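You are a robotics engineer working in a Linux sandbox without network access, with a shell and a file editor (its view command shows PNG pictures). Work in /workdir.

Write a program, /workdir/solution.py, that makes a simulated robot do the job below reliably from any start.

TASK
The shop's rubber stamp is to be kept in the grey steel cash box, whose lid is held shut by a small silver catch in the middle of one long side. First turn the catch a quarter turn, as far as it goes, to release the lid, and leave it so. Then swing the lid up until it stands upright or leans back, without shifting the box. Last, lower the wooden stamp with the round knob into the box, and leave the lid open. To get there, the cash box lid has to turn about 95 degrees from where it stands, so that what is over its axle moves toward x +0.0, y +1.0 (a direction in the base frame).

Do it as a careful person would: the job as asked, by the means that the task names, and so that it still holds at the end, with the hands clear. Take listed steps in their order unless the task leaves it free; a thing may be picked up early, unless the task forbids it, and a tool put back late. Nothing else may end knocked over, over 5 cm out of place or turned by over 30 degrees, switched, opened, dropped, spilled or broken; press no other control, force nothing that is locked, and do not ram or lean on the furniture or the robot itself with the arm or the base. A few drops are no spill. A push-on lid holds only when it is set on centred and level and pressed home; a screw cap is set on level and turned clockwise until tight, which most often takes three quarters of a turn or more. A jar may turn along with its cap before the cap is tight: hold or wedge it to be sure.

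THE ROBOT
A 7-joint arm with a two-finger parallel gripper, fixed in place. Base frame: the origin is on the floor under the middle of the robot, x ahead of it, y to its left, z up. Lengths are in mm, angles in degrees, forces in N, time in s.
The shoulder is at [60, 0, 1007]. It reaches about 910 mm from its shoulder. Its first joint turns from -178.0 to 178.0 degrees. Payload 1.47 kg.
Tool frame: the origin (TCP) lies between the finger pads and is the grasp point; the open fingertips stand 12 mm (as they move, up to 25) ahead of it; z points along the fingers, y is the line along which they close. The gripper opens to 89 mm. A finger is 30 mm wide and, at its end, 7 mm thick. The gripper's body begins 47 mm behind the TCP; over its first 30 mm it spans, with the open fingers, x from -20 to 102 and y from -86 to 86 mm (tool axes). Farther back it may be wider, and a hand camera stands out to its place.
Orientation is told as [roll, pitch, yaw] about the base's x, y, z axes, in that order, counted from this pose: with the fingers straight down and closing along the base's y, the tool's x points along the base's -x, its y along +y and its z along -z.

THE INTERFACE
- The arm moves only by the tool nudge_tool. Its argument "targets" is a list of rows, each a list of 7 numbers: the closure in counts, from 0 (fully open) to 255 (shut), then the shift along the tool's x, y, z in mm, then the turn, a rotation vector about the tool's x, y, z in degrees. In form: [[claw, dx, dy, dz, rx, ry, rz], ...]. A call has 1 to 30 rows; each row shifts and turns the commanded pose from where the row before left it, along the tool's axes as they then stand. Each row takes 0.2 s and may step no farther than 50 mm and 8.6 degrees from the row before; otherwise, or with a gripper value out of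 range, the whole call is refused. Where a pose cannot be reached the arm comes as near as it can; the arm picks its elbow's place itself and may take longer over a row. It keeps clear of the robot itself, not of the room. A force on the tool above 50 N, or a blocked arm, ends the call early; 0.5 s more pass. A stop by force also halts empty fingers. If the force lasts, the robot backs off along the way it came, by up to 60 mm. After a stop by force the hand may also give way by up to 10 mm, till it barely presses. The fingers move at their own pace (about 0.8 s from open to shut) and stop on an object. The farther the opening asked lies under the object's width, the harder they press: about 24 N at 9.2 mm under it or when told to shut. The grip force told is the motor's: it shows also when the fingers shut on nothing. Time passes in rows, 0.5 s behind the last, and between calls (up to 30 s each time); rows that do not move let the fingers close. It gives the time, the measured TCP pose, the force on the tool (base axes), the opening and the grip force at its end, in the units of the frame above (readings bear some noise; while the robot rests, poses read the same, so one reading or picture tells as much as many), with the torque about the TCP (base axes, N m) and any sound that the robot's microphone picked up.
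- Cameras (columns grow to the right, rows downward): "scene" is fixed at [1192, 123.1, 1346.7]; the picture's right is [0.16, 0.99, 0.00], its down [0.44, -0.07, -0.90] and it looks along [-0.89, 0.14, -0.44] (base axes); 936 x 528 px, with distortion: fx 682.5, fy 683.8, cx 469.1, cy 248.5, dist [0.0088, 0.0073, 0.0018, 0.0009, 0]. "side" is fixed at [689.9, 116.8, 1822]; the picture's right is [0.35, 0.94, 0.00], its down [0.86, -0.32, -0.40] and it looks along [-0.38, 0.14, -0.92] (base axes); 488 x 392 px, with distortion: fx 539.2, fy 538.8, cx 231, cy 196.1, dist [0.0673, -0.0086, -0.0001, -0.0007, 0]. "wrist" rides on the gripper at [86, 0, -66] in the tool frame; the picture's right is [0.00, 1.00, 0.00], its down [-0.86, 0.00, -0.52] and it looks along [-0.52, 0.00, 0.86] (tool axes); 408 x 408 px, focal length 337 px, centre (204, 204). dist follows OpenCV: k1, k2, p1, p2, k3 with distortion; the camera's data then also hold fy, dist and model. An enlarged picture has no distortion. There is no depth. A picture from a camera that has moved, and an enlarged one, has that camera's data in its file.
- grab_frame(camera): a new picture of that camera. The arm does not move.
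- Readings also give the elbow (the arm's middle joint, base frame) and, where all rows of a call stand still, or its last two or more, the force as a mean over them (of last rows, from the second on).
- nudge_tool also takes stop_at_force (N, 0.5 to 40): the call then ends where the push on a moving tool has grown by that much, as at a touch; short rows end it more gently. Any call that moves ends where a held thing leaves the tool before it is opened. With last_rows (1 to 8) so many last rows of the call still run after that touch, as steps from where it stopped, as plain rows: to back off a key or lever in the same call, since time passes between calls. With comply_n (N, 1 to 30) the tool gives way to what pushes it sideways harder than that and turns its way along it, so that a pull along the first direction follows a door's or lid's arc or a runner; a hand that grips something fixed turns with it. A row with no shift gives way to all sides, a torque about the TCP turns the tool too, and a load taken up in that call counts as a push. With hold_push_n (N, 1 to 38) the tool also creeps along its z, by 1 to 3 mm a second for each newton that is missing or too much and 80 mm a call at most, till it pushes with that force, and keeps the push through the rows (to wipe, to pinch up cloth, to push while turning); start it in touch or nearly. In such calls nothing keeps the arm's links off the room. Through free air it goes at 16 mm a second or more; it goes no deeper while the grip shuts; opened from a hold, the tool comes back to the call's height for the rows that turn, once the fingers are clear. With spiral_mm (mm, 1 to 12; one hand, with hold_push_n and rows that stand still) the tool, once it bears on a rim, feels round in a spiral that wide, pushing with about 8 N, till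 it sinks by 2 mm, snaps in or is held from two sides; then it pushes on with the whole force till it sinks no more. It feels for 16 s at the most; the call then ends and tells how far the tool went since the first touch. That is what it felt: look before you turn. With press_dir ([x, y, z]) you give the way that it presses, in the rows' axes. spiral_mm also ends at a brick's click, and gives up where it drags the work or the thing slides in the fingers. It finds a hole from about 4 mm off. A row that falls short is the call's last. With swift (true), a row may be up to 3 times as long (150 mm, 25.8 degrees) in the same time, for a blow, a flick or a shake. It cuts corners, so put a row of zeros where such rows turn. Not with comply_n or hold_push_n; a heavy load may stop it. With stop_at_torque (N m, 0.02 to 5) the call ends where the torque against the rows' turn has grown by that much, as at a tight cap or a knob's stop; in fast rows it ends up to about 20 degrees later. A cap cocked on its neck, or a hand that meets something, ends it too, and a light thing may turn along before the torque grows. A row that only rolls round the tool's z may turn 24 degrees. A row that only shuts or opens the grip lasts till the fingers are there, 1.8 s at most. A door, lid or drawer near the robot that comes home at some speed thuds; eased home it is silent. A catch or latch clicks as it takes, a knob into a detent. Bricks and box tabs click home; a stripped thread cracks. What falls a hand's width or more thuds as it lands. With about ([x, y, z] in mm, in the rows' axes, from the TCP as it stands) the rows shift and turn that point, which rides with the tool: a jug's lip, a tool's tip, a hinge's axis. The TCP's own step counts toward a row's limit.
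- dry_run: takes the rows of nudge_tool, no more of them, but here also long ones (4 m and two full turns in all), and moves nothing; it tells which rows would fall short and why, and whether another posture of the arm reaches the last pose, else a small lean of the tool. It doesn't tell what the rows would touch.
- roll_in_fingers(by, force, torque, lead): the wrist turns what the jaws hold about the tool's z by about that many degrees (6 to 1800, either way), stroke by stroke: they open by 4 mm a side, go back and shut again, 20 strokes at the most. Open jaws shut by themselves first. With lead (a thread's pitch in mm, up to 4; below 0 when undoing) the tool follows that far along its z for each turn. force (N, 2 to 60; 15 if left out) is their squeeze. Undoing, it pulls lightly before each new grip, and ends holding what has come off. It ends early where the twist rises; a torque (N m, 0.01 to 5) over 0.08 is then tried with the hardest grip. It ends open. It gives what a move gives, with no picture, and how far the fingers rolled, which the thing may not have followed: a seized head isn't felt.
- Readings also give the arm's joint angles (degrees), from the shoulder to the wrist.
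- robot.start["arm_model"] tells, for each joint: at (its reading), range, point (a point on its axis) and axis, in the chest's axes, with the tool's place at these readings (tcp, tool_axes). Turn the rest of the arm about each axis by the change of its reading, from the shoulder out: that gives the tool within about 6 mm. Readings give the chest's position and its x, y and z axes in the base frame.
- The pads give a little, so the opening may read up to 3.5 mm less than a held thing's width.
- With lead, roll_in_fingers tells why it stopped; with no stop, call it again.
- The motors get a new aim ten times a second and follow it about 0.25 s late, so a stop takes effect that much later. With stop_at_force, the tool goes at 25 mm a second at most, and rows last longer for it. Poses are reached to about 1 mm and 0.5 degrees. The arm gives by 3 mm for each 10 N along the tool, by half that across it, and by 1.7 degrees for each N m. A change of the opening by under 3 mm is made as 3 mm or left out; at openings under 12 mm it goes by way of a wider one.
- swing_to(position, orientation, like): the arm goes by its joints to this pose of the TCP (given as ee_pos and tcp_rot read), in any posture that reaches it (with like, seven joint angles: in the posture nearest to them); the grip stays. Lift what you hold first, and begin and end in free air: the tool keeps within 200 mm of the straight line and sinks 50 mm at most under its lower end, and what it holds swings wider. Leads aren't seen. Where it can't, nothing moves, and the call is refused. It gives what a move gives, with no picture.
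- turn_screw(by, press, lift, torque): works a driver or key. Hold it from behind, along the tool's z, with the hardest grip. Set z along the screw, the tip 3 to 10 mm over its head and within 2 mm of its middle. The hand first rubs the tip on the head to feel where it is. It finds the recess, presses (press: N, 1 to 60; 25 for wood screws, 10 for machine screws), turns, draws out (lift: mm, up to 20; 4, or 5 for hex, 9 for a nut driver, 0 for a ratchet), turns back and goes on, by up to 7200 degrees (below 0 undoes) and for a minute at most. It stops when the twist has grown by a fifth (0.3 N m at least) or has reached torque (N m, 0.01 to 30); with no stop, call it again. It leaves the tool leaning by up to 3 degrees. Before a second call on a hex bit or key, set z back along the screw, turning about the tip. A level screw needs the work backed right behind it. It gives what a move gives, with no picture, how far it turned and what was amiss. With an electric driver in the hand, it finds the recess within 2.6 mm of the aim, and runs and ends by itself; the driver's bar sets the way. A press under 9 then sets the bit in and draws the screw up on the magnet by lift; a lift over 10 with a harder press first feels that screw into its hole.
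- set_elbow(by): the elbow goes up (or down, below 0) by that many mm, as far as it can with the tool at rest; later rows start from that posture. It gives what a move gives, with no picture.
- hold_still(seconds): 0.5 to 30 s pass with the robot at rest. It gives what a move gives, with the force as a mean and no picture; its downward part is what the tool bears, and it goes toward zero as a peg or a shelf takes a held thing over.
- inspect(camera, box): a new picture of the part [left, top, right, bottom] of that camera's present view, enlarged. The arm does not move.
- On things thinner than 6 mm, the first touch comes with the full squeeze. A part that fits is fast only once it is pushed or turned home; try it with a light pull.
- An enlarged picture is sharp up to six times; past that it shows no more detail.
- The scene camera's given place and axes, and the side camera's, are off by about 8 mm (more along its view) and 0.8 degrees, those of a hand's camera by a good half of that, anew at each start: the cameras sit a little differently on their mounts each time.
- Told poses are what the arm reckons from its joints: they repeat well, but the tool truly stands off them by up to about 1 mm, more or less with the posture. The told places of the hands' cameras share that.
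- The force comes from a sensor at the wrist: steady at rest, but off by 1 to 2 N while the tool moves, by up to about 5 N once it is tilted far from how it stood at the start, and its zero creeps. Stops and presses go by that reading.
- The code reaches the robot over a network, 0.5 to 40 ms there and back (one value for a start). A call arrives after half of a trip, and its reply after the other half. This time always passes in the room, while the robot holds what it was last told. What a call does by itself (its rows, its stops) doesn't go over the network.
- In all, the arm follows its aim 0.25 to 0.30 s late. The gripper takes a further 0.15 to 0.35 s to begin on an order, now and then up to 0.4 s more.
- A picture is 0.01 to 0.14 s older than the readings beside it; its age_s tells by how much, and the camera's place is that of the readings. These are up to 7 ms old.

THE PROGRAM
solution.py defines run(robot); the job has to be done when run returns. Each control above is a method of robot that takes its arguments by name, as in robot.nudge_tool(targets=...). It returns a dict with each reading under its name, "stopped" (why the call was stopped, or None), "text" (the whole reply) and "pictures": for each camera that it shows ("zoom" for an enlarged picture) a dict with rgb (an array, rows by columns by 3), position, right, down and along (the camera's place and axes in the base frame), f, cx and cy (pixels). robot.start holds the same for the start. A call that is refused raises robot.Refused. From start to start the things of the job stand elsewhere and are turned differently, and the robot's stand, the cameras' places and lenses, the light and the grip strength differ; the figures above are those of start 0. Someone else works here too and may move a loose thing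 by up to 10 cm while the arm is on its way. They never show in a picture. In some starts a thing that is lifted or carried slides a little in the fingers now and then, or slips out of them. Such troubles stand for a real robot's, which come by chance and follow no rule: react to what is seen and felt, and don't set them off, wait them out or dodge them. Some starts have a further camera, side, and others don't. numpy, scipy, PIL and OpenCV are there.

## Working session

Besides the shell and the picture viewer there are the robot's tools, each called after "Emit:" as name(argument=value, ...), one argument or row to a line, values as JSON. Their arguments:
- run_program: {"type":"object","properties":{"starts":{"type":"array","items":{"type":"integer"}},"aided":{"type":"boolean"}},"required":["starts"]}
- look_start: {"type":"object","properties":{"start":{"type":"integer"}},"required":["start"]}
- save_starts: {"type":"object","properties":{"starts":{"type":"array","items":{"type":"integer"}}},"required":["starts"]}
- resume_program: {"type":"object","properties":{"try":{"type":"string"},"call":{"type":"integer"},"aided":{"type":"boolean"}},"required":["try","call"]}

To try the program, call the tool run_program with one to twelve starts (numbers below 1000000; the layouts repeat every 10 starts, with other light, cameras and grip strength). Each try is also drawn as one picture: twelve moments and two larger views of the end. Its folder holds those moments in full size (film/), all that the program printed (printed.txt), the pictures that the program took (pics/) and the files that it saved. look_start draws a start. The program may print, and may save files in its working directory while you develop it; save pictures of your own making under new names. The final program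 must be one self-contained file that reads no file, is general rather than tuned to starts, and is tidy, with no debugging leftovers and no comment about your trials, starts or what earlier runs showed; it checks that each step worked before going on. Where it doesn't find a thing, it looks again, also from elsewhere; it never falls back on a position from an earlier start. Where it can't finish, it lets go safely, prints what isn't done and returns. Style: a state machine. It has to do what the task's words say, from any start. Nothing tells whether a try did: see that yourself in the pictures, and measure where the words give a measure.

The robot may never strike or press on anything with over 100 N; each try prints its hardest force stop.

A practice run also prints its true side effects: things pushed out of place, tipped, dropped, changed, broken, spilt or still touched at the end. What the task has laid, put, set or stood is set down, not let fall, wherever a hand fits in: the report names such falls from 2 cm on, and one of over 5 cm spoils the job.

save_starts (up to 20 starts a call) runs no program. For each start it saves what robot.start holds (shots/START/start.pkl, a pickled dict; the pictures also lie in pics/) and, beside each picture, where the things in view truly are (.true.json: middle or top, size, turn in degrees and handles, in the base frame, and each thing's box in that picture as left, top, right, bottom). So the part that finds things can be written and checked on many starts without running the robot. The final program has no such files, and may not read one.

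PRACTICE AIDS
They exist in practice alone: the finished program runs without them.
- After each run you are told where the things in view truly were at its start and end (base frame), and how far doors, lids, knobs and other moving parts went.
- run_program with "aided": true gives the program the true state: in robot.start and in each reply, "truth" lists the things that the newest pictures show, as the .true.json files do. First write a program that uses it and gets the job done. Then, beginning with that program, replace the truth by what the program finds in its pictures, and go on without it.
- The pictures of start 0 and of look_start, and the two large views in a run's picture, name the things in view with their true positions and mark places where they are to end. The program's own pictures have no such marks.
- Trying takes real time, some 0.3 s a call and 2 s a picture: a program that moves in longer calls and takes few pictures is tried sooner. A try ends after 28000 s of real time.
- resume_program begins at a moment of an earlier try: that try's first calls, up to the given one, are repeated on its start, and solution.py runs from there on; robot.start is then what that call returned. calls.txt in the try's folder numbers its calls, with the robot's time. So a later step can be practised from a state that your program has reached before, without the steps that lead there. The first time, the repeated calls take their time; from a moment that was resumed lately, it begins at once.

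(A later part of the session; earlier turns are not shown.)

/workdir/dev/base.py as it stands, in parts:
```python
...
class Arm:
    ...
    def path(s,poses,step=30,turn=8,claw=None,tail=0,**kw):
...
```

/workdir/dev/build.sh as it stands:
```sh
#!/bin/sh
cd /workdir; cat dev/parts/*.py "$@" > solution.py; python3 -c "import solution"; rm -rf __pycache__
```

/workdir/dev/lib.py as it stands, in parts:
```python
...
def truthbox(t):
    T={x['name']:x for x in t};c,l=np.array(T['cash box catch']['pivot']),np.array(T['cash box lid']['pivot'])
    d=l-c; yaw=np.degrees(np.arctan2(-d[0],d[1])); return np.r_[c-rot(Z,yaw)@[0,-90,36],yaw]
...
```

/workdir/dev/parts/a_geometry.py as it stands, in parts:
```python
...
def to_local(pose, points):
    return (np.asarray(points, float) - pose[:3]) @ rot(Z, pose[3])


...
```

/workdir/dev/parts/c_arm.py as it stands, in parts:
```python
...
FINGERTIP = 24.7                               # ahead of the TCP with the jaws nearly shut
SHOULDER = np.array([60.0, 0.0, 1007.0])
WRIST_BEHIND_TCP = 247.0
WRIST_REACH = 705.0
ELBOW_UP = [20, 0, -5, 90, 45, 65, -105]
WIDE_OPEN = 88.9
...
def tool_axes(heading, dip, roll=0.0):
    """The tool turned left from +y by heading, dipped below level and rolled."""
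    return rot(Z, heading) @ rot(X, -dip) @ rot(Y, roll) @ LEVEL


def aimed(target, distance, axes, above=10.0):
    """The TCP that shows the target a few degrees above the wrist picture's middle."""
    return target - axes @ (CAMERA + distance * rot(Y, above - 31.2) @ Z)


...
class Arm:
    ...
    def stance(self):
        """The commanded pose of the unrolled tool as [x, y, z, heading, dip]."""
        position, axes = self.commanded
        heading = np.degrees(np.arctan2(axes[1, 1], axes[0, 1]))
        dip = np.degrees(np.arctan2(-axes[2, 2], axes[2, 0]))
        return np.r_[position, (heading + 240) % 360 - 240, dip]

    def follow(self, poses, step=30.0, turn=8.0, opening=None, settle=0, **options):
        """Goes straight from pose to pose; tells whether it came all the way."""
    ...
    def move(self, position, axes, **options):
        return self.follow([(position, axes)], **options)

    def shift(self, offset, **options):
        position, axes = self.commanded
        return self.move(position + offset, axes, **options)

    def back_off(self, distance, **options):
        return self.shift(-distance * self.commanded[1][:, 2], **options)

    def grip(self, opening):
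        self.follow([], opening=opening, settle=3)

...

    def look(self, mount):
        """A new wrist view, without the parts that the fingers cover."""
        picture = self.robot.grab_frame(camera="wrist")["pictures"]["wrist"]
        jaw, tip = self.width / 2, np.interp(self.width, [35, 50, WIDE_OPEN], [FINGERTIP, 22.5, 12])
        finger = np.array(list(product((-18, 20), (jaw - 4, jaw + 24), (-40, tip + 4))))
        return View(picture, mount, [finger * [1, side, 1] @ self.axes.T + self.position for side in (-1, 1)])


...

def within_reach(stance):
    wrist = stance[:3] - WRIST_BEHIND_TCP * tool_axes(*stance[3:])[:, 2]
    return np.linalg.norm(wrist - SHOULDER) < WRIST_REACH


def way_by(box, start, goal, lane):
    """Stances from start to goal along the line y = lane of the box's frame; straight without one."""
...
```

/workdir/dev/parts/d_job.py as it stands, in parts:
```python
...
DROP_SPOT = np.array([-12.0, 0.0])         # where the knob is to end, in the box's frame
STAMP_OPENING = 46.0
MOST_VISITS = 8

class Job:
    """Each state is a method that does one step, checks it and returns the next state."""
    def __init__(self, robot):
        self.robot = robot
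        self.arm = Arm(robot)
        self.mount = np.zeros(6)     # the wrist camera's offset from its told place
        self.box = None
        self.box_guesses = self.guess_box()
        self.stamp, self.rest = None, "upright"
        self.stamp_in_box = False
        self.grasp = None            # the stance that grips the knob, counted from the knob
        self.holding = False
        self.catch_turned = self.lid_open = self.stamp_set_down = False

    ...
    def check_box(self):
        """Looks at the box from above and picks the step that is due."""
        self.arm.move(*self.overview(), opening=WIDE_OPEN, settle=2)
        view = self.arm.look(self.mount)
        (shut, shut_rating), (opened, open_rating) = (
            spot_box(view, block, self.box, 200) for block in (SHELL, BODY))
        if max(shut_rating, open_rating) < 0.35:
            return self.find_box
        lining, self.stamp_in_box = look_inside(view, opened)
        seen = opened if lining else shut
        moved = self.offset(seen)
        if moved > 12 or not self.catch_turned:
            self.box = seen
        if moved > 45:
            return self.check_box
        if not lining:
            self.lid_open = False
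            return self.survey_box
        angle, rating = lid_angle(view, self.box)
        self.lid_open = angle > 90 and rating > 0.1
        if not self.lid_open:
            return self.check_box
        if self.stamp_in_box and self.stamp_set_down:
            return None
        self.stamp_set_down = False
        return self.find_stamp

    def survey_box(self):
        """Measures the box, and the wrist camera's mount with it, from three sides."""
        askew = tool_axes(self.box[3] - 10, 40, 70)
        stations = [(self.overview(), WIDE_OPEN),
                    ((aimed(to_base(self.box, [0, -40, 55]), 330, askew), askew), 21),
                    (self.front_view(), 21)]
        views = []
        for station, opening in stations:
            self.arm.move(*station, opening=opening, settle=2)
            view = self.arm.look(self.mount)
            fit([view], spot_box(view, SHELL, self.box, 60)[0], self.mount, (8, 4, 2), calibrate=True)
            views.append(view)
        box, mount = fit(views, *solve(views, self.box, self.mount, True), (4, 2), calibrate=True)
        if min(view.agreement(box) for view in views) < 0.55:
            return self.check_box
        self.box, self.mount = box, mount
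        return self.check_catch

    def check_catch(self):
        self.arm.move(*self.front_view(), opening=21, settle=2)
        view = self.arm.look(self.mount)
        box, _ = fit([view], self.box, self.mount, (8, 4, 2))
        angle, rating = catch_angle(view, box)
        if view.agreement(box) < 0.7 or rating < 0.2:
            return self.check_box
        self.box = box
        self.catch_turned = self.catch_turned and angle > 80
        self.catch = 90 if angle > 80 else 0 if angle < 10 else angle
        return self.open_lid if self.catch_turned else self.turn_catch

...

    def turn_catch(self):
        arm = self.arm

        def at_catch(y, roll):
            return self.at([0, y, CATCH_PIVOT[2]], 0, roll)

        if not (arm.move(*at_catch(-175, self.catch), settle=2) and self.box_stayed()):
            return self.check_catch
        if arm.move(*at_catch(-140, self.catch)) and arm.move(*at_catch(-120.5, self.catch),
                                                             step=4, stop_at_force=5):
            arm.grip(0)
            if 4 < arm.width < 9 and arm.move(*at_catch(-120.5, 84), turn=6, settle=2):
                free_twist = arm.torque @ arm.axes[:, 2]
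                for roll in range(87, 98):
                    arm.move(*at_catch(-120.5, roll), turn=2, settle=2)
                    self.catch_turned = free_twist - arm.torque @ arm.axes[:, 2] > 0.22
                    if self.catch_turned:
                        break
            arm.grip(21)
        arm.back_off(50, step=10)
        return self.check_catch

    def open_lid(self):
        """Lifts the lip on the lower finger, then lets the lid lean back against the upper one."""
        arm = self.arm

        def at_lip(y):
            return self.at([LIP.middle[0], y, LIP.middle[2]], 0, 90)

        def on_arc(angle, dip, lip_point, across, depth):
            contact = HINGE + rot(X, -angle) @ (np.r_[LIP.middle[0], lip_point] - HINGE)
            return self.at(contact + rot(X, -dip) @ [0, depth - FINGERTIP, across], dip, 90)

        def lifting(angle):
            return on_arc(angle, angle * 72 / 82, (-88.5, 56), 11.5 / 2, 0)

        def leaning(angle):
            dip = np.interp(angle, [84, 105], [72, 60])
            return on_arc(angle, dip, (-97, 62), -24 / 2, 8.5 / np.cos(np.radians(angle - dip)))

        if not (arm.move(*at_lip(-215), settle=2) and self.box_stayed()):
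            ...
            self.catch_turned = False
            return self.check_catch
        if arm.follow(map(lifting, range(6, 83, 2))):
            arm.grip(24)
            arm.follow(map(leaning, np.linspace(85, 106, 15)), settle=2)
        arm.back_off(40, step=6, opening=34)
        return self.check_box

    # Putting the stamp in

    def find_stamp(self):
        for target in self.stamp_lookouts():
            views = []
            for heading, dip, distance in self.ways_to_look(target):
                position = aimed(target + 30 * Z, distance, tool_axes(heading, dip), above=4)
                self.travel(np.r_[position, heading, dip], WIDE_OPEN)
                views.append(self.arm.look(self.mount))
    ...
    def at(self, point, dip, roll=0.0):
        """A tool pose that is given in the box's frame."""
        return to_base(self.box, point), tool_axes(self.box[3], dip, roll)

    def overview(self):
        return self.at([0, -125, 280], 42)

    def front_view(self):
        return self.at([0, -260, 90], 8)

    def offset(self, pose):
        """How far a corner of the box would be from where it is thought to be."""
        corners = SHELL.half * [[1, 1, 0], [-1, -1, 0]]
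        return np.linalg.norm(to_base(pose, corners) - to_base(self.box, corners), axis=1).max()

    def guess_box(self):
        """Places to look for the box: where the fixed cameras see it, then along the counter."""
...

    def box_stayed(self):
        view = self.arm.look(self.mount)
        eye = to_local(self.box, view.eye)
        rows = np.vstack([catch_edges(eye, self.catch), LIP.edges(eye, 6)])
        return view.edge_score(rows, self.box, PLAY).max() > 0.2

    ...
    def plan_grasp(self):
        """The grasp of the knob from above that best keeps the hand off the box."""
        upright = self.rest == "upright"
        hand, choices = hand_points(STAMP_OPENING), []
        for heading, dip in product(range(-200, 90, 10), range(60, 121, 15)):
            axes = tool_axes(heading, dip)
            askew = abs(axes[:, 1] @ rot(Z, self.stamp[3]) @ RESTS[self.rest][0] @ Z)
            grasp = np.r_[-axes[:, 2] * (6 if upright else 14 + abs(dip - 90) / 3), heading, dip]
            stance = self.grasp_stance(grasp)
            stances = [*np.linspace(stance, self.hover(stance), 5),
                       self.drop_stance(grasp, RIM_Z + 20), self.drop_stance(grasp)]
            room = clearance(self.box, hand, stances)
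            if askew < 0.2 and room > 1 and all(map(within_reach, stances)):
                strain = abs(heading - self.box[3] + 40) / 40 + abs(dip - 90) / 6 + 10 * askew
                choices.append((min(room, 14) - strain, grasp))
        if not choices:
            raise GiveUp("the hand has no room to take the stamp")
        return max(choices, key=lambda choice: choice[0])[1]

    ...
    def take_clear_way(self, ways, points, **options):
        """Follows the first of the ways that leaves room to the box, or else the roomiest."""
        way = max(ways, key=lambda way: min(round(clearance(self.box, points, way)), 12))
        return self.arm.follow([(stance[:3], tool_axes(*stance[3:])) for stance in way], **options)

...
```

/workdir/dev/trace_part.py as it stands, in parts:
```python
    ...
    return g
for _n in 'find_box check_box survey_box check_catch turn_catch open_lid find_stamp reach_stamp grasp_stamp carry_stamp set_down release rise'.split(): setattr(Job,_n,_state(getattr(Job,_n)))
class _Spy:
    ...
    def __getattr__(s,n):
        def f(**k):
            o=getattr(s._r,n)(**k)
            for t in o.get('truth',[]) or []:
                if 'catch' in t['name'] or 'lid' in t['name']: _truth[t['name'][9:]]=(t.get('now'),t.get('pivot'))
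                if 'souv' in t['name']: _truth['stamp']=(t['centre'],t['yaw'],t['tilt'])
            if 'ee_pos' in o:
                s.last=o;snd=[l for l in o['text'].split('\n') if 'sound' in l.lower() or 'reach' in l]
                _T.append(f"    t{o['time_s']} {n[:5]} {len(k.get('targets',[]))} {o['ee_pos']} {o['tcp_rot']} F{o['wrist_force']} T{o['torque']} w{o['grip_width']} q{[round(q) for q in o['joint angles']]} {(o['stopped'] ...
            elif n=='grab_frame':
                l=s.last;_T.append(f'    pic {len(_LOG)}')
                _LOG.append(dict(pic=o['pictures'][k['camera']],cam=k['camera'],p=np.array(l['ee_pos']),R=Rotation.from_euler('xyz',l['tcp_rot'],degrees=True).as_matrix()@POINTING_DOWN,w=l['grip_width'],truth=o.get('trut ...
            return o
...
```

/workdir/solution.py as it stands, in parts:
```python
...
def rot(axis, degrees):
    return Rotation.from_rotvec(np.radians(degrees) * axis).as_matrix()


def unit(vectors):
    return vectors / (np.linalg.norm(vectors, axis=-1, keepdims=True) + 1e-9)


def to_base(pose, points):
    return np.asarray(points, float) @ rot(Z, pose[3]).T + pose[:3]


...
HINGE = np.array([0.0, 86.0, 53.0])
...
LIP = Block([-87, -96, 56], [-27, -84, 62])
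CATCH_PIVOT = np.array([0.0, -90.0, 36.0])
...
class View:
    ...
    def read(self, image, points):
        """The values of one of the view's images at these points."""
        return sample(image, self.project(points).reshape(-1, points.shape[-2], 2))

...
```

```bash
cd /workdir && cp -r dev/parts dev/parts_v2 && python3 - <<'E'
import re
def sub(f,a,b):
    s=open(f).read(); assert s.count(a)==1,(f,a,s.count(a)); open(f,'w').write(s.replace(a,b))
c='dev/parts/c_arm.py';d='dev/parts/d_job.py'
sub(c,'''SHOULDER = np.array([60.0, 0.0, 1007.0])
WRIST_BEHIND_TCP = 247.0
WRIST_REACH = 705.0
''','''FINGER_WIDTH = 30.0
SHOULDER = np.array([60.0, 0.0, 1007.0])
WRIST_BEHIND, WRIST_ASIDE = 247.0, 76.0        # from the TCP, along and across the tool
WRIST_REACH = 635.0                            # from the shoulder
''')
sub(c,'''def within_reach(stance):
    wrist = stance[:3] - WRIST_BEHIND_TCP * tool_axes(*stance[3:])[:, 2]
    return np.linalg.norm(wrist - SHOULDER) < WRIST_REACH


''','')
sub(c,'''def aimed(target''','''def tool_pose(stance):
    """The position and axes for a stance, which is [x, y, z, heading, dip]."""
    return stance[:3], tool_axes(*stance[3:])


def overreach(position, axes):
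    """How far a tool pose is beyond the arm's reach; 0 within it."""
    x, y, z = (position - SHOULDER) @ axes
    return max(0.0, np.hypot(np.hypot(x, y) - WRIST_ASIDE, z - WRIST_BEHIND) - WRIST_REACH)


def drawn_in(position, axes):
    """The tool pose, drawn toward the shoulder as far as the arm's reach demands."""
    outward = unit(position - WRIST_BEHIND * axes[:, 2] - SHOULDER)
    return position - overreach(position, axes) * outward, axes


def aimed(target''')
sub(c,'''"""The commanded pose of the unrolled tool as [x, y, z, heading, dip]."""''','''"""The commanded pose of the unrolled tool as a stance."""''')
sub(c,'''    def look(self, mount):
''','''    def look_from(self, pose, opening, mount):
        self.move(*drawn_in(*pose), opening=opening, settle=2)
        return self.look(mount)

    def look(self, mount):
''')
s=open(d).read()
a=s.index('    def turn_catch(self):');b=s.index('    # Putting the stamp in')
s=s[:a]+'''    def turn_catch(self):
        """Pinches the catch's wing and rolls it, slowly at the end, until its stop is felt."""
        arm = self.arm

        def at_catch(y, roll):
            return self.at([0, y, CATCH_PIVOT[2]], 0, roll)

        if not self.box_stayed(at_catch(-175, self.catch)):
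            return self.check_catch
        if self.creep_up(at_catch(-140, self.catch), at_catch(-120.5, self.catch)):
            arm.grip(0)
            if 4 < arm.width < 9 and arm.move(*at_catch(-120.5, 84), turn=6, settle=2):
                free_twist = arm.torque @ arm.axes[:, 2]
                for roll in range(87, 98):
                    arm.move(*at_catch(-120.5, roll), turn=2, settle=2)
                    self.catch_turned = free_twist - arm.torque @ arm.axes[:, 2] > 0.22
                    if self.catch_turned:
                        break
            arm.grip(FRONT_OPENING)
        arm.back_off(50, step=10)
        return self.check_catch

    def hook_lip(self):
        """Puts a finger on either side of the lid's lip and feels whether the lid is free."""
        arm = self.arm

        def at_lip(y):
            return self.at([LIP.middle[0], y, LIP.middle[2]], 0, 90)

        if not self.box_stayed(at_lip(-215)):
            return self.check_catch
        if self.creep_up(at_lip(-135), at_lip(-112.5)):
            arm.grip(LIFT_OPENING)
            unloaded = arm.force
            lifted = arm.follow([self.lifting(angle, 0) for angle in (0, 2, 4)], settle=2)
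            if lifted and np.linalg.norm(arm.force - unloaded) < 15:
                return self.swing_lid
            arm.move(*at_lip(-112.5), step=4)
            arm.grip(FRONT_OPENING)
            self.catch_turned = False
        arm.back_off(60, step=10)
        return self.check_catch

    def swing_lid(self):
        """Lifts the lip on the lower finger, then lets the lid lean back against the upper one."""
        arcs = [([self.lifting(angle, slant) for angle in range(6, 83, 2)],
                 [self.leaning(angle, slant) for angle in np.linspace(85, 106, 15)])
                for slant in range(0, 31, 5)]
        lift, lean = min(arcs, key=lambda arc: max(overreach(*pose) for part in arc for pose in part))
        if self.arm.follow(lift):
            self.arm.grip(LEAN_OPENING)
            self.arm.follow(lean, settle=2)
        self.arm.back_off(40, step=6, opening=LEAN_OPENING + 10)
        return self.check_box

'''+s[b:]
open(d,'w').write(s)
sub(d,'''STAMP_OPENING = 46.0
''','''FRONT_OPENING, LIFT_OPENING, LEAN_OPENING, STAMP_OPENING = 21.0, 11.5, 24.0, 46.0
''')
sub(d,'''        self.box_guesses = self.guess_box()
''','''        self.box_guesses = self.guess_box()
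        self.catch = 0               # the catch's angle when last seen
''')
sub(d,'''        self.arm.move(*self.overview(), opening=WIDE_OPEN, settle=2)
        view = self.arm.look(self.mount)
''','''        view = self.arm.look_from(self.overview(), WIDE_OPEN, self.mount)
''')
sub(d,'''330, askew), askew), 21),
                    (self.front_view(), 21)]''','''330, askew), askew), FRONT_OPENING),
                    (self.front_view(), FRONT_OPENING)]''')
sub(d,'''            self.arm.move(*station, opening=opening, settle=2)
            view = self.arm.look(self.mount)
''','''            view = self.arm.look_from(station, opening, self.mount)
''')
sub(d,'''        self.arm.move(*self.front_view(), opening=21, settle=2)
        view = self.arm.look(self.mount)
''','''        view = self.arm.look_from(self.front_view(), FRONT_OPENING, self.mount)
''')
sub(d,'return self.open_lid if','return self.hook_lip if')
sub(d,'''        return self.at([0, -125, 280], 42)
''','''        return drawn_in(*self.at([0, -125, 280], 42))
''')
sub(d,'''    def offset(self, pose):''','''    def at_lid(self, angle, dip, slant, contact, offset):
        """The tool pose with the fingertips at an offset (y, z) from a point (y, z) of the lid.

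        As the lid rises, the hand swivels by slant about a corner of the fingertips,
        which brings the wrist nearer to the robot.
        """
        point = HINGE + rot(X, -angle) @ (np.r_[LIP.middle[0], contact] - HINGE)
        corner, axes = self.at(point + rot(X, -dip) @ np.r_[-FINGER_WIDTH / 2, offset], dip, 90)
        axes = axes @ rot(Y, np.interp(angle, [10, 70], [0, slant]))
        return corner + axes @ [FINGER_WIDTH / 2, 0, -FINGERTIP], axes

    def lifting(self, angle, slant):
        return self.at_lid(angle, angle * 72 / 82, slant, (-88.5, 56), (0, LIFT_OPENING / 2))

    def leaning(self, angle, slant):
        dip = np.interp(angle, [84, 105], [72, 60])
        overlap = 8.5 / np.cos(np.radians(angle - dip))
        return self.at_lid(angle, dip, slant, (-97, 62), (overlap, -LEAN_OPENING / 2))

    def creep_up(self, near, there):
        return self.arm.move(*near) and self.arm.move(*there, step=4, stop_at_force=5)

    def offset(self, pose):''')
sub(d,'''    def box_stayed(self):
        view = self.arm.look(self.mount)
''','''    def box_stayed(self, station):
        """Whether the catch and the lip, seen from the station, are where they were measured."""
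        view = self.arm.look_from(station, FRONT_OPENING, self.mount)
''')
sub(d,'''            if askew < 0.2 and room > 1 and all(map(within_reach, stances)):
''','''            too_far = any(overreach(*tool_pose(stance)) for stance in stances)
            if askew < 0.2 and room > 1 and not too_far:
''')
sub(d,'''self.arm.follow([(stance[:3], tool_axes(*stance[3:])) for stance in way], **options)''','''self.arm.follow(map(tool_pose, way), **options)''')
sub('dev/trace_part.py','turn_catch open_lid','turn_catch hook_lip swing_lid')
sub('dev/trace_part.py','!=16','!=17')
E
dev/build.sh && python3 - <<'E'
import sys; sys.dont_write_bytecode=True
sys.path.insert(0,'/workdir')
from solution import *
class R: start=dict(grip_width=88.9,ee_pos=[0,0,0],tcp_rot=[0,0,0],wrist_force=[0]*3,torque=[0]*3)
J=Job(R)
for b in [(560,400,0),(510,350,0),(543,312,12),(589,379,0),(562,359,-8),(631,387,-11),(475,461,-6),(541,397,-15),(629,309,15),(660,300,18),(660,420,0),(660,490,-18),(660,490,18),(450,490,18)]:
    J.box=np.array([b[0],b[1],800,b[2]],float)
    o=lambda p:round(overreach(*p))
    J.stamp=np.r_[to_base(J.box,[-250,0,0]),0]
    try: g=J.plan_grasp()[3:]
    except GiveUp: g=None
    print(b,'ov',o(J.at([0,-125,280],42)),'front',o(J.front_view()),'catch',[o(J.at([0,y,36],0)) for y in (-175,-140,-120)],'lid',[max([o(J.lifting(a,s)) for a in range(0,83,2)]+[o(J.leaning(a,s)) for a in (85,95,106)]) for s in (0,10,20,30)],g)
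E
```

```text
(560, 400, 0) ov 0 front 0 catch [0, 0, 0] lid [0, 0, 0, 0] [-60.  90.]
(510, 350, 0) ov 0 front 0 catch [0, 0, 0] lid [0, 0, 0, 0] [-60.  90.]
(543, 312, 12) ov 0 front 0 catch [0, 0, 0] lid [0, 0, 0, 0] [-50.  90.]
(589, 379, 0) ov 0 front 0 catch [0, 0, 0] lid [0, 0, 0, 0] [-60.  90.]
(562, 359, -8) ov 0 front 0 catch [0, 0, 0] lid [0, 0, 0, 0] [-70.  90.]
(631, 387, -11) ov 0 front 0 catch [0, 0, 0] lid [0, 0, 0, 0] [-80.  90.]
(475, 461, -6) ov 0 front 0 catch [0, 0, 0] lid [0, 0, 0, 0] [-70.  90.]
(541, 397, -15) ov 0 front 0 catch [0, 0, 0] lid [0, 0, 0, 0] [-80.  90.]
(629, 309, 15) ov 0 front 25 catch [2, 0, 0] lid [0, 0, 0, 0] [-50.  90.]
(660, 300, 18) ov 32 front 82 catch [54, 38, 30] lid [0, 0, 0, 0] [-50.  90.]
(660, 420, 0) ov 0 front 0 catch [0, 0, 0] lid [24, 0, 0, 0] [-50.  75.]
(660, 490, -18) ov 0 front 0 catch [0, 0, 0] lid [77, 57, 43, 32] [-60.  60.]
(660, 490, 18) ov 52 front 53 catch [46, 39, 37] lid [61, 18, 0, 0] [-20.  60.]
(450, 490, 18) ov 0 front 0 catch [0, 0, 0] lid [0, 0, 0, 0] [-50.  90.]
```

```bash
cd /workdir && cat > dev/fault_part.py <<'E'


# ---- development fault injection (aided runs only)
_run0=run
def run(robot):
    t={x['name']:x for x in robot.start['truth']}
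    key=[round(v) for v in t['cash box lid']['centre'][:2]]
    L=[(558,397),(508,347),(542,309),(586,376),(560,356),(629,384),(558,347),(473,458),(539,394)]
    n=min(range(9),key=lambda i:abs(L[i][0]-key[0])+abs(L[i][1]-key[1]))
    mode=MODES[n];print('mode',mode)
    if mode[0]=='reach':
        f=Job.swing_lid
        @_ft.wraps(f)
        def swing_lid(s):
            global WRIST_REACH
            WRIST_REACH=300.;r=f(s);WRIST_REACH=635.;return r
        Job.swing_lid=swing_lid
        p=Job.plan_grasp
        def plan(s):
            global WRIST_REACH
            WRIST_REACH=mode[1];r=p(s);WRIST_REACH=635.;print(r);return r
        Job.plan_grasp=plan
    if mode[0]=='drop':
        f=Job.take_clear_way;done=[]
        def tcw(s,ways,points,**o):
            if s.holding and not done:
                done.append(1)
                def cut(w):
                    x=to_local(s.box,w[:,:3])[:,0];i=np.argmax(x>=mode[1]) or len(w)-1
                    u=np.clip((mode[1]-x[i-1])/(x[i]-x[i-1]+1e-6),0,1)
                    return np.vstack([w[:i],w[i-1]+u*(w[i]-w[i-1])])
                f(s,[cut(w) for w in ways],points,**o);s.arm.grip(42);s.arm.shift(25*Z);s.arm.grip(0);return False
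            return f(s,ways,points,**o)
        Job.take_clear_way=tcw
    if mode[0]=='noscene':
        robot.start['pictures'].pop('scene');robot.start['pictures'].pop('side',0)
    _run0(robot)
E
cat > dev/modes.py <<'E'
MODES=[('reach',555),('drop',-165),('drop',-135),('drop',-112),('drop',-14),('reach',540),('drop',-90),('noscene',),('drop',-148)]
E
dev/build.sh dev/trace_part.py dev/modes.py dev/fault_part.py
```

```text
(no output)
```

Emit:
run_program(
  starts=[0,1,2,3,4,5,6,7,8],
  aided=true,
)

```text
start 0: the program ran to its end; ended at 117 s after 57 calls; force stops 0; side effects: none; picture: runs/015_start0/film.png
truly, at the start (base frame, mm): cash box catch middle [563.0, 307.0, 844.0], turned to 0.0 degrees (shut 0.0, open 90.0); cash box lid middle [558.0, 397.0, 876.0], turned to -0.0 degrees (shut 0.0, open 105.0); souvenir stamp middle [339.0, 395.0, 839.0], turned 29.0 degrees
truly, at the end (base frame, mm): cash box catch middle [566.0, 307.0, 833.0], turned to 90.0 degrees (shut 0.0, open 90.0); cash box lid middle [558.0, 530.0, 934.0], turned to 105.0 degrees (shut 0.0, open 105.0); souvenir stamp middle [546.0, 399.0, 843.0], turned 29.0 degrees; cash box top [559.0, 400.0, 804.0], turned 0.0 degrees; cash box middle [559.0, 401.0, 828.0], turned 0.0 degrees; ink pad lid middle [475.0, 612.0, 815.0], turned to -0.0 degrees (shut 0.0, open 120.0); ink pad middle [475.0, 615.0, 806.0], turned 0.0 degrees
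truly, parts that move: cash box catch turns from 0 (shut) to 90 (open) degrees: 0 at the start, 0 to 90 on the way, 90 at the end; cash box lid turns from 0 (shut) to 105 (open) degrees: -0 at the start, -0 to 105 on the way, 105 at the end; ink pad lid turns from 0 (shut) to 120 (open) degrees: -0 at the start, -0 to -0 on the way, -0 at the end; cupboard door turns from 0 (shut) to 108 (open) degrees: 0 at the start, 0 to 0 on the way, 0 at the end; bath start key slides from 0 (shut) to 3 (open) mm: -0 at the start, -0 to -0 on the way, -0 at the end; printer power switch slides from 0 (shut) to 10 (open) mm: 0 at the start, 0 to 0 on the way, 0 at the end; bath timer dial turns from 0 (shut) to 180 (open) degrees: 0 at the start, 0 to 0 on the way, 0 at the end; bath lid turns from 0 (shut) to 105 (open) degrees: -0 at the start, -0 to -0 on the way, -0 at the end
mode ('reach', 555)
[ -1.18960135  -0.99819405   5.79555496 -50.          75.        ]
Done: the catch is turned, the lid is open and the stamp is in the box.

start 1: the program ran to its end; ended at 181 s after 74 calls; force stops 0; side effects: none; picture: runs/015_start1/film.png
truly, at the start (base frame, mm): cash box catch middle [513.0, 257.0, 844.0], turned to 0.0 degrees (shut 0.0, open 90.0); cash box lid middle [508.0, 347.0, 876.0], turned to -0.0 degrees (shut 0.0, open 105.0); souvenir stamp middle [246.0, 286.0, 839.0], turned 49.0 degrees
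truly, at the end (base frame, mm): cash box catch middle [519.0, 257.0, 833.0], turned to 90.0 degrees (shut 0.0, open 90.0); cash box lid middle [509.0, 480.0, 934.0], turned to 105.0 degrees (shut 0.0, open 105.0); souvenir stamp middle [518.0, 333.0, 819.0], turned 47.0 degrees; cash box top [511.0, 350.0, 804.0], turned 0.0 degrees; cash box middle [511.0, 351.0, 828.0], turned 0.0 degrees; ink pad lid middle [425.0, 562.0, 815.0], turned to -0.0 degrees (shut 0.0, open 120.0); ink pad middle [425.0, 565.0, 806.0], turned 0.0 degrees
truly, parts that move: cash box catch turns from 0 (shut) to 90 (open) degrees: 0 at the start, 0 to 90 on the way, 90 at the end; cash box lid turns from 0 (shut) to 105 (open) degrees: -0 at the start, -0 to 105 on the way, 105 at the end; ink pad lid turns from 0 (shut) to 120 (open) degrees: -0 at the start, -0 to -0 on the way, -0 at the end; cupboard door turns from 0 (shut) to 108 (open) degrees: 0 at the start, 0 to 0 on the way, 0 at the end; parcel scale tare button slides from 0 (shut) to 2 (open) mm: -0 at the start, -0 to -0 on the way, -0 at the end; bath start key slides from 0 (shut) to 3 (open) mm: -0 at the start, -0 to -0 on the way, -0 at the end; printer power switch slides from 0 (shut) to 10 (open) mm: 0 at the start, 0 to 0 on the way, 0 at the end; bath timer dial turns from 0 (shut) to 180 (open) degrees: 0 at the start, 0 to 0 on the way, 0 at the end
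mode ('drop', -165)
Done: the catch is turned, the lid is open and the stamp is in the box.
find_box check_box survey_box check_catch turn_catch check_catch hook_lip swing_lid check_box find_stamp reach_stamp grasp_stamp carry_stamp rise check_box find_stamp reach_stamp grasp_stamp carry_stamp set_down release rise check_box

start 2: the program ran to its end; ended at 173 s after 74 calls; force stops 0; side effects: none; picture: runs/015_start2/film.png
truly, at the start (base frame, mm): cash box catch middle [566.0, 221.0, 844.0], turned to 0.0 degrees (shut 0.0, open 90.0); cash box lid middle [542.0, 309.0, 876.0], turned to -0.0 degrees (shut 0.0, open 105.0); souvenir stamp middle [212.0, 351.0, 839.0], turned -33.0 degrees
truly, at the end (base frame, mm): cash box catch middle [571.0, 222.0, 833.0], turned to 90.0 degrees (shut 0.0, open 90.0); cash box lid middle [514.0, 439.0, 934.0], turned to 105.0 degrees (shut 0.0, open 105.0); souvenir stamp middle [550.0, 323.0, 819.0], turned 122.0 degrees; cash box top [543.0, 312.0, 804.0], turned 12.0 degrees; cash box middle [543.0, 313.0, 828.0], turned 12.0 degrees
truly, parts that move: cash box catch turns from 0 (shut) to 90 (open) degrees: 0 at the start, 0 to 90 on the way, 90 at the end; cash box lid turns from 0 (shut) to 105 (open) degrees: -0 at the start, -0 to 105 on the way, 105 at the end; cupboard door turns from 0 (shut) to 108 (open) degrees: 0 at the start, 0 to 0 on the way, 0 at the end; ink pad lid turns from 0 (shut) to 120 (open) degrees: -0 at the start, -0 to -0 on the way, -0 at the end; bath start key slides from 0 (shut) to 3 (open) mm: -0 at the start, -0 to -0 on the way, -0 at the end; printer power switch slides from 0 (shut) to 10 (open) mm: 0 at the start, 0 to 0 on the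 way, 0 at the end; bath timer dial turns from 0 (shut) to 180 (open) degrees: 0 at the start, 0 to 0 on the way, 0 at the end; print key slides from 0 (shut) to 3 (open) mm: -0 at the start, -0 to -0 on the way, -0 at the end
mode ('drop', -135)
Done: the catch is turned, the lid is open and the stamp is in the box.
find_box check_box survey_box check_catch turn_catch check_catch hook_lip swing_lid check_box find_stamp reach_stamp grasp_stamp carry_stamp rise check_box find_stamp reach_stamp grasp_stamp carry_stamp set_down release rise check_box

start 3: the program ran to its end; ended at 123 s after 61 calls; force stops 0; side effects: none; picture: runs/015_start3/film.png
truly, at the start (base frame, mm): cash box catch middle [590.0, 286.0, 844.0], turned to 0.0 degrees (shut 0.0, open 90.0); cash box lid middle [586.0, 376.0, 876.0], turned to -0.0 degrees (shut 0.0, open 105.0); souvenir stamp middle [329.0, 339.0, 839.0], turned 131.0 degrees
truly, at the end (base frame, mm): cash box catch middle [595.0, 285.0, 833.0], turned to 90.0 degrees (shut 0.0, open 90.0); cash box lid middle [588.0, 509.0, 934.0], turned to 105.0 degrees (shut 0.0, open 105.0); souvenir stamp middle [550.0, 409.0, 819.0], turned 93.0 degrees; cash box top [588.0, 379.0, 804.0], turned -1.0 degrees; cash box middle [588.0, 380.0, 828.0], turned -1.0 degrees
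truly, parts that move: cash box catch turns from 0 (shut) to 90 (open) degrees: 0 at the start, 0 to 90 on the way, 90 at the end; cash box lid turns from 0 (shut) to 105 (open) degrees: -0 at the start, -0 to 105 on the way, 105 at the end; cupboard door turns from 0 (shut) to 108 (open) degrees: 0 at the start, 0 to 0 on the way, 0 at the end; ink pad lid turns from 0 (shut) to 120 (open) degrees: -0 at the start, -0 to -0 on the way, -0 at the end; parcel scale tare button slides from 0 (shut) to 2 (open) mm: -0 at the start, -0 to -0 on the way, -0 at the end; printer power switch slides from 0 (shut) to 10 (open) mm: 0 at the start, 0 to 0 on the way, 0 at the end; bath start key slides from 0 (shut) to 3 (open) mm: -0 at the start, -0 to -0 on the way, -0 at the end; print key slides from 0 (shut) to 3 (open) mm: -0 at the start, -0 to -0 on the way, -0 at the end
mode ('drop', -112)
Stopped, as the hand has no room to take the stamp. Not done: setting the stamp down in the box.

start 4: the program ran to its end; ended at 157 s after 74 calls; force stops 0; side effects: souvenir stamp was let fall 5 cm into its place; picture: runs/015_start4/film.png
truly, at the start (base frame, mm): cash box catch middle [553.0, 266.0, 844.0], turned to 0.0 degrees (shut 0.0, open 90.0); cash box lid middle [560.0, 356.0, 876.0], turned to -0.0 degrees (shut 0.0, open 105.0); souvenir stamp middle [270.0, 440.0, 839.0], turned -29.0 degrees
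truly, at the end (base frame, mm): cash box catch middle [558.0, 265.0, 833.0], turned to 90.0 degrees (shut 0.0, open 90.0); cash box lid middle [578.0, 489.0, 934.0], turned to 105.0 degrees (shut 0.0, open 105.0); souvenir stamp middle [550.0, 361.0, 843.0], turned -22.0 degrees; cash box top [563.0, 359.0, 804.0], turned -7.0 degrees; cash box middle [563.0, 360.0, 828.0], turned -7.0 degrees
truly, parts that move: cash box catch turns from 0 (shut) to 90 (open) degrees: 0 at the start, 0 to 90 on the way, 90 at the end; cash box lid turns from 0 (shut) to 105 (open) degrees: -0 at the start, -0 to 105 on the way, 105 at the end; cupboard door turns from 0 (shut) to 108 (open) degrees: 0 at the start, 0 to 0 on the way, 0 at the end; ink pad lid turns from 0 (shut) to 120 (open) degrees: -0 at the start, -0 to -0 on the way, -0 at the end; bath start key slides from 0 (shut) to 3 (open) mm: -0 at the start, -0 to -0 on the way, -0 at the end; printer power switch slides from 0 (shut) to 10 (open) mm: 0 at the start, 0 to 0 on the way, 0 at the end; bath timer dial turns from 0 (shut) to 180 (open) degrees: 0 at the start, 0 to 0 on the way, 0 at the end; print key slides from 0 (shut) to 3 (open) mm: -0 at the start, -0 to -0 on the way, -0 at the end
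mode ('drop', -14)
Done: the catch is turned, the lid is open and the stamp is in the box.
find_box check_box survey_box check_catch turn_catch check_catch hook_lip swing_lid check_box find_stamp reach_stamp grasp_stamp carry_stamp rise check_box find_stamp reach_stamp grasp_stamp carry_stamp set_down release rise check_box

start 5: the program ran to its end; ended at 114 s after 57 calls; force stops 0; side effects: none; picture: runs/015_start5/film.png
truly, at the start (base frame, mm): cash box catch middle [617.0, 294.0, 844.0], turned to 0.0 degrees (shut 0.0, open 90.0); cash box lid middle [629.0, 384.0, 876.0], turned to -0.0 degrees (shut 0.0, open 105.0); souvenir stamp middle [375.0, 332.0, 839.0], turned 84.0 degrees
truly, at the end (base frame, mm): cash box catch middle [624.0, 292.0, 833.0], turned to 90.0 degrees (shut 0.0, open 90.0); cash box lid middle [654.0, 514.0, 934.0], turned to 105.0 degrees (shut 0.0, open 105.0); souvenir stamp middle [621.0, 387.0, 843.0], turned 84.0 degrees; cash box top [632.0, 386.0, 804.0], turned -10.0 degrees; cash box middle [633.0, 387.0, 828.0], turned -10.0 degrees; ink pad lid middle [525.0, 612.0, 815.0], turned to -0.0 degrees (shut 0.0, open 120.0)
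truly, parts that move: cash box catch turns from 0 (shut) to 90 (open) degrees: 0 at the start, 0 to 90 on the way, 90 at the end; cash box lid turns from 0 (shut) to 105 (open) degrees: -0 at the start, -0 to 105 on the way, 105 at the end; ink pad lid turns from 0 (shut) to 120 (open) degrees: -0 at the start, -0 to -0 on the way, -0 at the end; cupboard door turns from 0 (shut) to 108 (open) degrees: 0 at the start, 0 to 0 on the way, 0 at the end; bath start key slides from 0 (shut) to 3 (open) mm: -0 at the start, -0 to -0 on the way, -0 at the end; printer power switch slides from 0 (shut) to 10 (open) mm: 0 at the start, 0 to 0 on the way, 0 at the end; print key slides from 0 (shut) to 3 (open) mm: -0 at the start, -0 to -0 on the way, -0 at the end; bath timer dial turns from 0 (shut) to 180 (open) degrees: 0 at the start, 0 to 0 on the way, 0 at the end
mode ('reach', 540)
[ -2.29813333  -1.92836283   5.19615242 -50.          60.        ]
Done: the catch is turned, the lid is open and the stamp is in the box.

start 6: the program ran to its end; ended at 163 s after 74 calls; force stops 0; side effects: none; picture: runs/015_start6/film.png
truly, at the start (base frame, mm): cash box catch middle [563.0, 257.0, 844.0], turned to 0.0 degrees (shut 0.0, open 90.0); cash box lid middle [558.0, 347.0, 876.0], turned to -0.0 degrees (shut 0.0, open 105.0); souvenir stamp middle [343.0, 319.0, 839.0], turned 11.0 degrees
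truly, at the end (base frame, mm): cash box catch middle [568.0, 256.0, 833.0], turned to 90.0 degrees (shut 0.0, open 90.0); cash box lid middle [558.0, 480.0, 934.0], turned to 105.0 degrees (shut 0.0, open 105.0); souvenir stamp middle [548.0, 350.0, 843.0], turned 7.0 degrees; cash box top [560.0, 350.0, 804.0], turned 0.0 degrees; cash box middle [560.0, 351.0, 828.0], turned 0.0 degrees; ink pad lid middle [475.0, 562.0, 815.0], turned to -0.0 degrees (shut 0.0, open 120.0); ink pad middle [475.0, 565.0, 806.0], turned 0.0 degrees
truly, parts that move: cash box catch turns from 0 (shut) to 90 (open) degrees: 0 at the start, 0 to 90 on the way, 90 at the end; cash box lid turns from 0 (shut) to 105 (open) degrees: -0 at the start, -0 to 105 on the way, 105 at the end; ink pad lid turns from 0 (shut) to 120 (open) degrees: -0 at the start, -0 to -0 on the way, -0 at the end; cupboard door turns from 0 (shut) to 108 (open) degrees: 0 at the start, 0 to 0 on the way, 0 at the end; parcel scale tare button slides from 0 (shut) to 2 (open) mm: -0 at the start, -0 to -0 on the way, -0 at the end; bath start key slides from 0 (shut) to 3 (open) mm: -0 at the start, -0 to -0 on the way, -0 at the end; printer power switch slides from 0 (shut) to 10 (open) mm: 0 at the start, 0 to 0 on the way, 0 at the end; bath timer dial turns from 0 (shut) to 180 (open) degrees: 0 at the start, 0 to 0 on the way, 0 at the end
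mode ('drop', -90)
Done: the catch is turned, the lid is open and the stamp is in the box.
find_box check_box survey_box check_catch turn_catch check_catch hook_lip swing_lid check_box find_stamp reach_stamp grasp_stamp carry_stamp rise check_box find_stamp reach_stamp grasp_stamp carry_stamp set_down release rise check_box

start 7: the program ran to its end; ended at 121 s after 58 calls; force stops 0; side effects: none; picture: runs/015_start7/film.png
truly, at the start (base frame, mm): cash box catch middle [468.0, 368.0, 844.0], turned to 0.0 degrees (shut 0.0, open 90.0); cash box lid middle [473.0, 458.0, 876.0], turned to -0.0 degrees (shut 0.0, open 105.0); souvenir stamp middle [219.0, 460.0, 839.0], turned -17.0 degrees
truly, at the end (base frame, mm): cash box catch middle [472.0, 367.0, 833.0], turned to 90.0 degrees (shut 0.0, open 90.0); cash box lid middle [488.0, 591.0, 934.0], turned to 105.0 degrees (shut 0.0, open 105.0); souvenir stamp middle [465.0, 463.0, 843.0], turned -17.0 degrees; cash box top [475.0, 461.0, 804.0], turned -6.0 degrees; cash box middle [475.0, 462.0, 828.0], turned -6.0 degrees; ink pad lid middle [425.0, 662.0, 815.0], turned to -0.0 degrees (shut 0.0, open 120.0); ink pad middle [425.0, 665.0, 806.0], turned 0.0 degrees
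truly, parts that move: cash box catch turns from 0 (shut) to 90 (open) degrees: 0 at the start, 0 to 90 on the way, 90 at the end; cash box lid turns from 0 (shut) to 105 (open) degrees: -0 at the start, -0 to 105 on the way, 105 at the end; ink pad lid turns from 0 (shut) to 120 (open) degrees: -0 at the start, -0 to -0 on the way, -0 at the end; cupboard door turns from 0 (shut) to 108 (open) degrees: 0 at the start, 0 to 0 on the way, 0 at the end; top stock unit drawer slides from 0 (shut) to 515 (open) mm: 0 at the start, 0 to 0 on the way, 0 at the end; bath start key slides from 0 (shut) to 3 (open) mm: -0 at the start, -0 to -0 on the way, -0 at the end; bath timer dial turns from 0 (shut) to 180 (open) degrees: 0 at the start, 0 to 0 on the way, 0 at the end; printer power switch slides from 0 (shut) to 10 (open) mm: 0 at the start, 0 to 0 on the way, 0 at the end
mode ('noscene',)
Done: the catch is turned, the lid is open and the stamp is in the box.
find_box check_box check_box survey_box check_catch turn_catch check_catch hook_lip swing_lid check_box find_stamp reach_stamp grasp_stamp carry_stamp set_down release rise check_box

start 8: the program ran to its end; ended at 184 s after 74 calls; force stops 0; side effects: none; picture: runs/015_start8/film.png
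truly, at the start (base frame, mm): cash box catch middle [519.0, 305.0, 844.0], turned to 0.0 degrees (shut 0.0, open 90.0); cash box lid middle [539.0, 394.0, 876.0], turned to -0.0 degrees (shut 0.0, open 105.0); souvenir stamp middle [312.0, 356.0, 839.0], turned -10.0 degrees
truly, at the end (base frame, mm): cash box catch middle [524.0, 304.0, 833.0], turned to 90.0 degrees (shut 0.0, open 90.0); cash box lid middle [575.0, 522.0, 934.0], turned to 105.0 degrees (shut 0.0, open 105.0); souvenir stamp middle [549.0, 384.0, 827.0], turned 143.0 degrees; cash box top [541.0, 396.0, 804.0], turned -16.0 degrees; cash box middle [541.0, 397.0, 828.0], turned -16.0 degrees; ink pad lid middle [475.0, 612.0, 815.0], turned to -0.0 degrees (shut 0.0, open 120.0); ink pad middle [475.0, 615.0, 806.0], turned 0.0 degrees
truly, parts that move: cash box catch turns from 0 (shut) to 90 (open) degrees: 0 at the start, 0 to 90 on the way, 90 at the end; cash box lid turns from 0 (shut) to 105 (open) degrees: -0 at the start, -0 to 105 on the way, 105 at the end; ink pad lid turns from 0 (shut) to 120 (open) degrees: -0 at the start, -0 to -0 on the way, -0 at the end; cupboard door turns from 0 (shut) to 108 (open) degrees: 0 at the start, 0 to 0 on the way, 0 at the end; top stock unit drawer slides from 0 (shut) to 515 (open) mm: 0 at the start, 0 to 0 on the way, 0 at the end; bath start key slides from 0 (shut) to 3 (open) mm: -0 at the start, -0 to -0 on the way, -0 at the end; bath timer dial turns from 0 (shut) to 180 (open) degrees: 0 at the start, 0 to 0 on the way, 0 at the end; printer power switch slides from 0 (shut) to 10 (open) mm: 0 at the start, 0 to 0 on the way, 0 at the end
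mode ('drop', -148)
Done: the catch is turned, the lid is open and the stamp is in the box.
find_box check_box survey_box check_catch turn_catch check_catch hook_lip swing_lid check_box find_stamp reach_stamp grasp_stamp carry_stamp rise check_box find_stamp reach_stamp grasp_stamp carry_stamp set_down release rise check_box
```

```bash
cd /workdir && grep -v "spot_box\|pic \|lid_angle" runs/015_start4/trace.txt | sed -E "s/ T\[[^]]*\]//; s/ q\[[^]]*\]//; s/'(catch|lid)': \([^)]*\),? ?//g" | cut -c1-170 | tail -36
```

```text
    t104.0 nudge 3 [549.6, 360.5, 940.8] [0.2, -0.1, -160.2] F[-0.1, 0.0, -0.1] w42.0  
    t104.7 nudge 1 [549.4, 360.3, 965.5] [0.2, -0.1, -160.3] F[0.0, -0.2, -0.4] w41.6  
    t106.4 nudge 3 [549.4, 360.5, 965.9] [0.2, 0.0, -160.3] F[-0.2, -0.3, -0.1] w0.0  
STATE rise  {'stamp': ([549.0, 359.0, 843.0], -22.0, 0), 'id': (-0.0, [475.0, 651.0, 809.0]), '': (-0.0, [370.0, 953.0, 917.0])}
    t107.1 nudge 1 [549.4, 360.5, 965.9] [0.2, 0.0, -160.3] F[0.0, -0.1, 0.0] w0.0  
    t111.6 nudge 15 [547.0, 235.7, 1080.8] [0.1, 48.0, -97.4] F[-0.4, 0.2, -1.1] w88.8  
    t113.3 swing 0 [546.6, 235.2, 1080.3] [0.1, 47.9, -97.5] F[-0.5, -0.2, -0.8] w88.8  
STATE check_box  {'stamp': ([549.0, 359.0, 843.0], -22.0, 0), 'id': (-0.0, [475.0, 651.0, 809.0]), '': (-0.0, [370.0, 953.0, 917.0])}
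    t114.4 nudge 3 [546.7, 235.3, 1080.4] [0.1, 47.9, -97.5] F[-0.5, -0.1, -0.7] w88.8  
  look_inside  -> (True,True) 0.0s
STATE find_stamp  {'stamp': ([549.0, 359.0, 843.0], -22.0, 0), 'id': (-0.0, [475.0, 651.0, 809.0]), '': (-0.0, [370.0, 953.0, 917.0])}
    t118.9 nudge 8 [470.8, 192.8, 1079.9] [-0.1, 55.0, -109.9] F[-0.4, 0.0, -1.2] w88.8  
    t121.2 nudge 9 [551.3, 258.1, 1099.3] [-0.1, 39.9, -79.8] F[-0.1, -0.1, -0.5] w88.8  
  spot_stamp upright -> ([549.6, 358.7, 804.4, 158.9],0.74) 8.4s
STATE reach_stamp  {'stamp': ([549.0, 359.0, 843.0], -22.0, 0), 'id': (-0.0, [475.0, 651.0, 809.0]), '': (-0.0, [370.0, 953.0, 917.0])}
  plan_grasp  -> [-0.0, -0.0, 6.0, -70.0, 90.0] 0.3s
    t134.5 nudge 16 [549.1, 359.8, 925.1] [0.0, 0.2, -159.7] F[-0.1, -0.3, -0.1] w46.0  
  spot_stamp upright -> ([549.9, 359.7, 804.4, 160.0],0.52) 0.7s
STATE grasp_stamp  {'stamp': ([549.0, 359.0, 843.0], -22.0, 0), 'id': (-0.0, [475.0, 651.0, 809.0]), '': (-0.0, [370.0, 953.0, 917.0])}
    t138.0 nudge 11 [549.6, 361.0, 875.5] [0.1, 0.2, -159.7] F[0.0, -0.1, 0.1] w46.0  
    t139.8 nudge 3 [549.4, 360.8, 876.1] [-0.1, 0.0, -159.7] F[0.1, -0.1, 0.3] w28.4  
STATE carry_stamp  {'stamp': ([549.0, 360.0, 843.0], -22.0, 1), 'id': (-0.0, [475.0, 651.0, 809.0]), '': (-0.0, [370.0, 953.0, 917.0])}
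    t141.5 nudge 6 [550.2, 362.1, 942.7] [-0.1, 0.0, -159.7] F[-0.3, 0.0, -0.7] w28.4  
STATE set_down  {'stamp': ([550.0, 361.0, 910.0], -22.0, 1), 'id': (-0.0, [475.0, 651.0, 809.0]), '': (-0.0, [370.0, 953.0, 917.0])}
    t144.2 nudge 11 [550.5, 362.1, 887.5] [0.0, -0.1, -159.7] F[-0.1, -0.2, -0.6] w28.4  
    t147.9 nudge 23 [550.8, 362.3, 876.3] [-0.1, 0.0, -159.7] F[0.0, -0.1, 0.3] w28.4 stopped in row 16: the force on the tool changed by as much  
  lower  -> True 0.0s
STATE release  {'stamp': ([550.0, 362.0, 843.0], -22.0, 1), 'id': (-0.0, [475.0, 651.0, 809.0]), '': (-0.0, [370.0, 953.0, 917.0])}
    t149.6 nudge 3 [550.8, 362.3, 876.3] [-0.1, 0.0, -159.7] F[0.0, -0.1, 0.0] w46.0  
    t151.5 nudge 7 [550.4, 362.0, 937.0] [-0.1, 0.0, -159.7] F[-0.3, 0.0, -0.5] w46.0  
STATE rise  {'stamp': ([550.0, 361.0, 843.0], -22.0, 0), 'id': (-0.0, [475.0, 651.0, 809.0]), '': (-0.0, [370.0, 953.0, 917.0])}
    t152.2 nudge 1 [550.2, 361.7, 936.6] [-0.1, 0.0, -159.7] F[0.0, -0.1, -0.2] w46.0  
    t155.8 nudge 15 [545.6, 234.9, 1079.9] [0.0, 47.8, -97.5] F[-0.5, -0.1, -0.7] w88.8  
STATE check_box  {'stamp': ([550.0, 361.0, 843.0], -22.0, 0), 'id': (-0.0, [475.0, 651.0, 809.0]), '': (-0.0, [370.0, 953.0, 917.0])}
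    t156.9 nudge 3 [545.6, 235.1, 1079.7] [0.0, 47.8, -97.5] F[-0.4, -0.3, -0.8] w88.8  
  look_inside  -> (True,True) 0.0s
```

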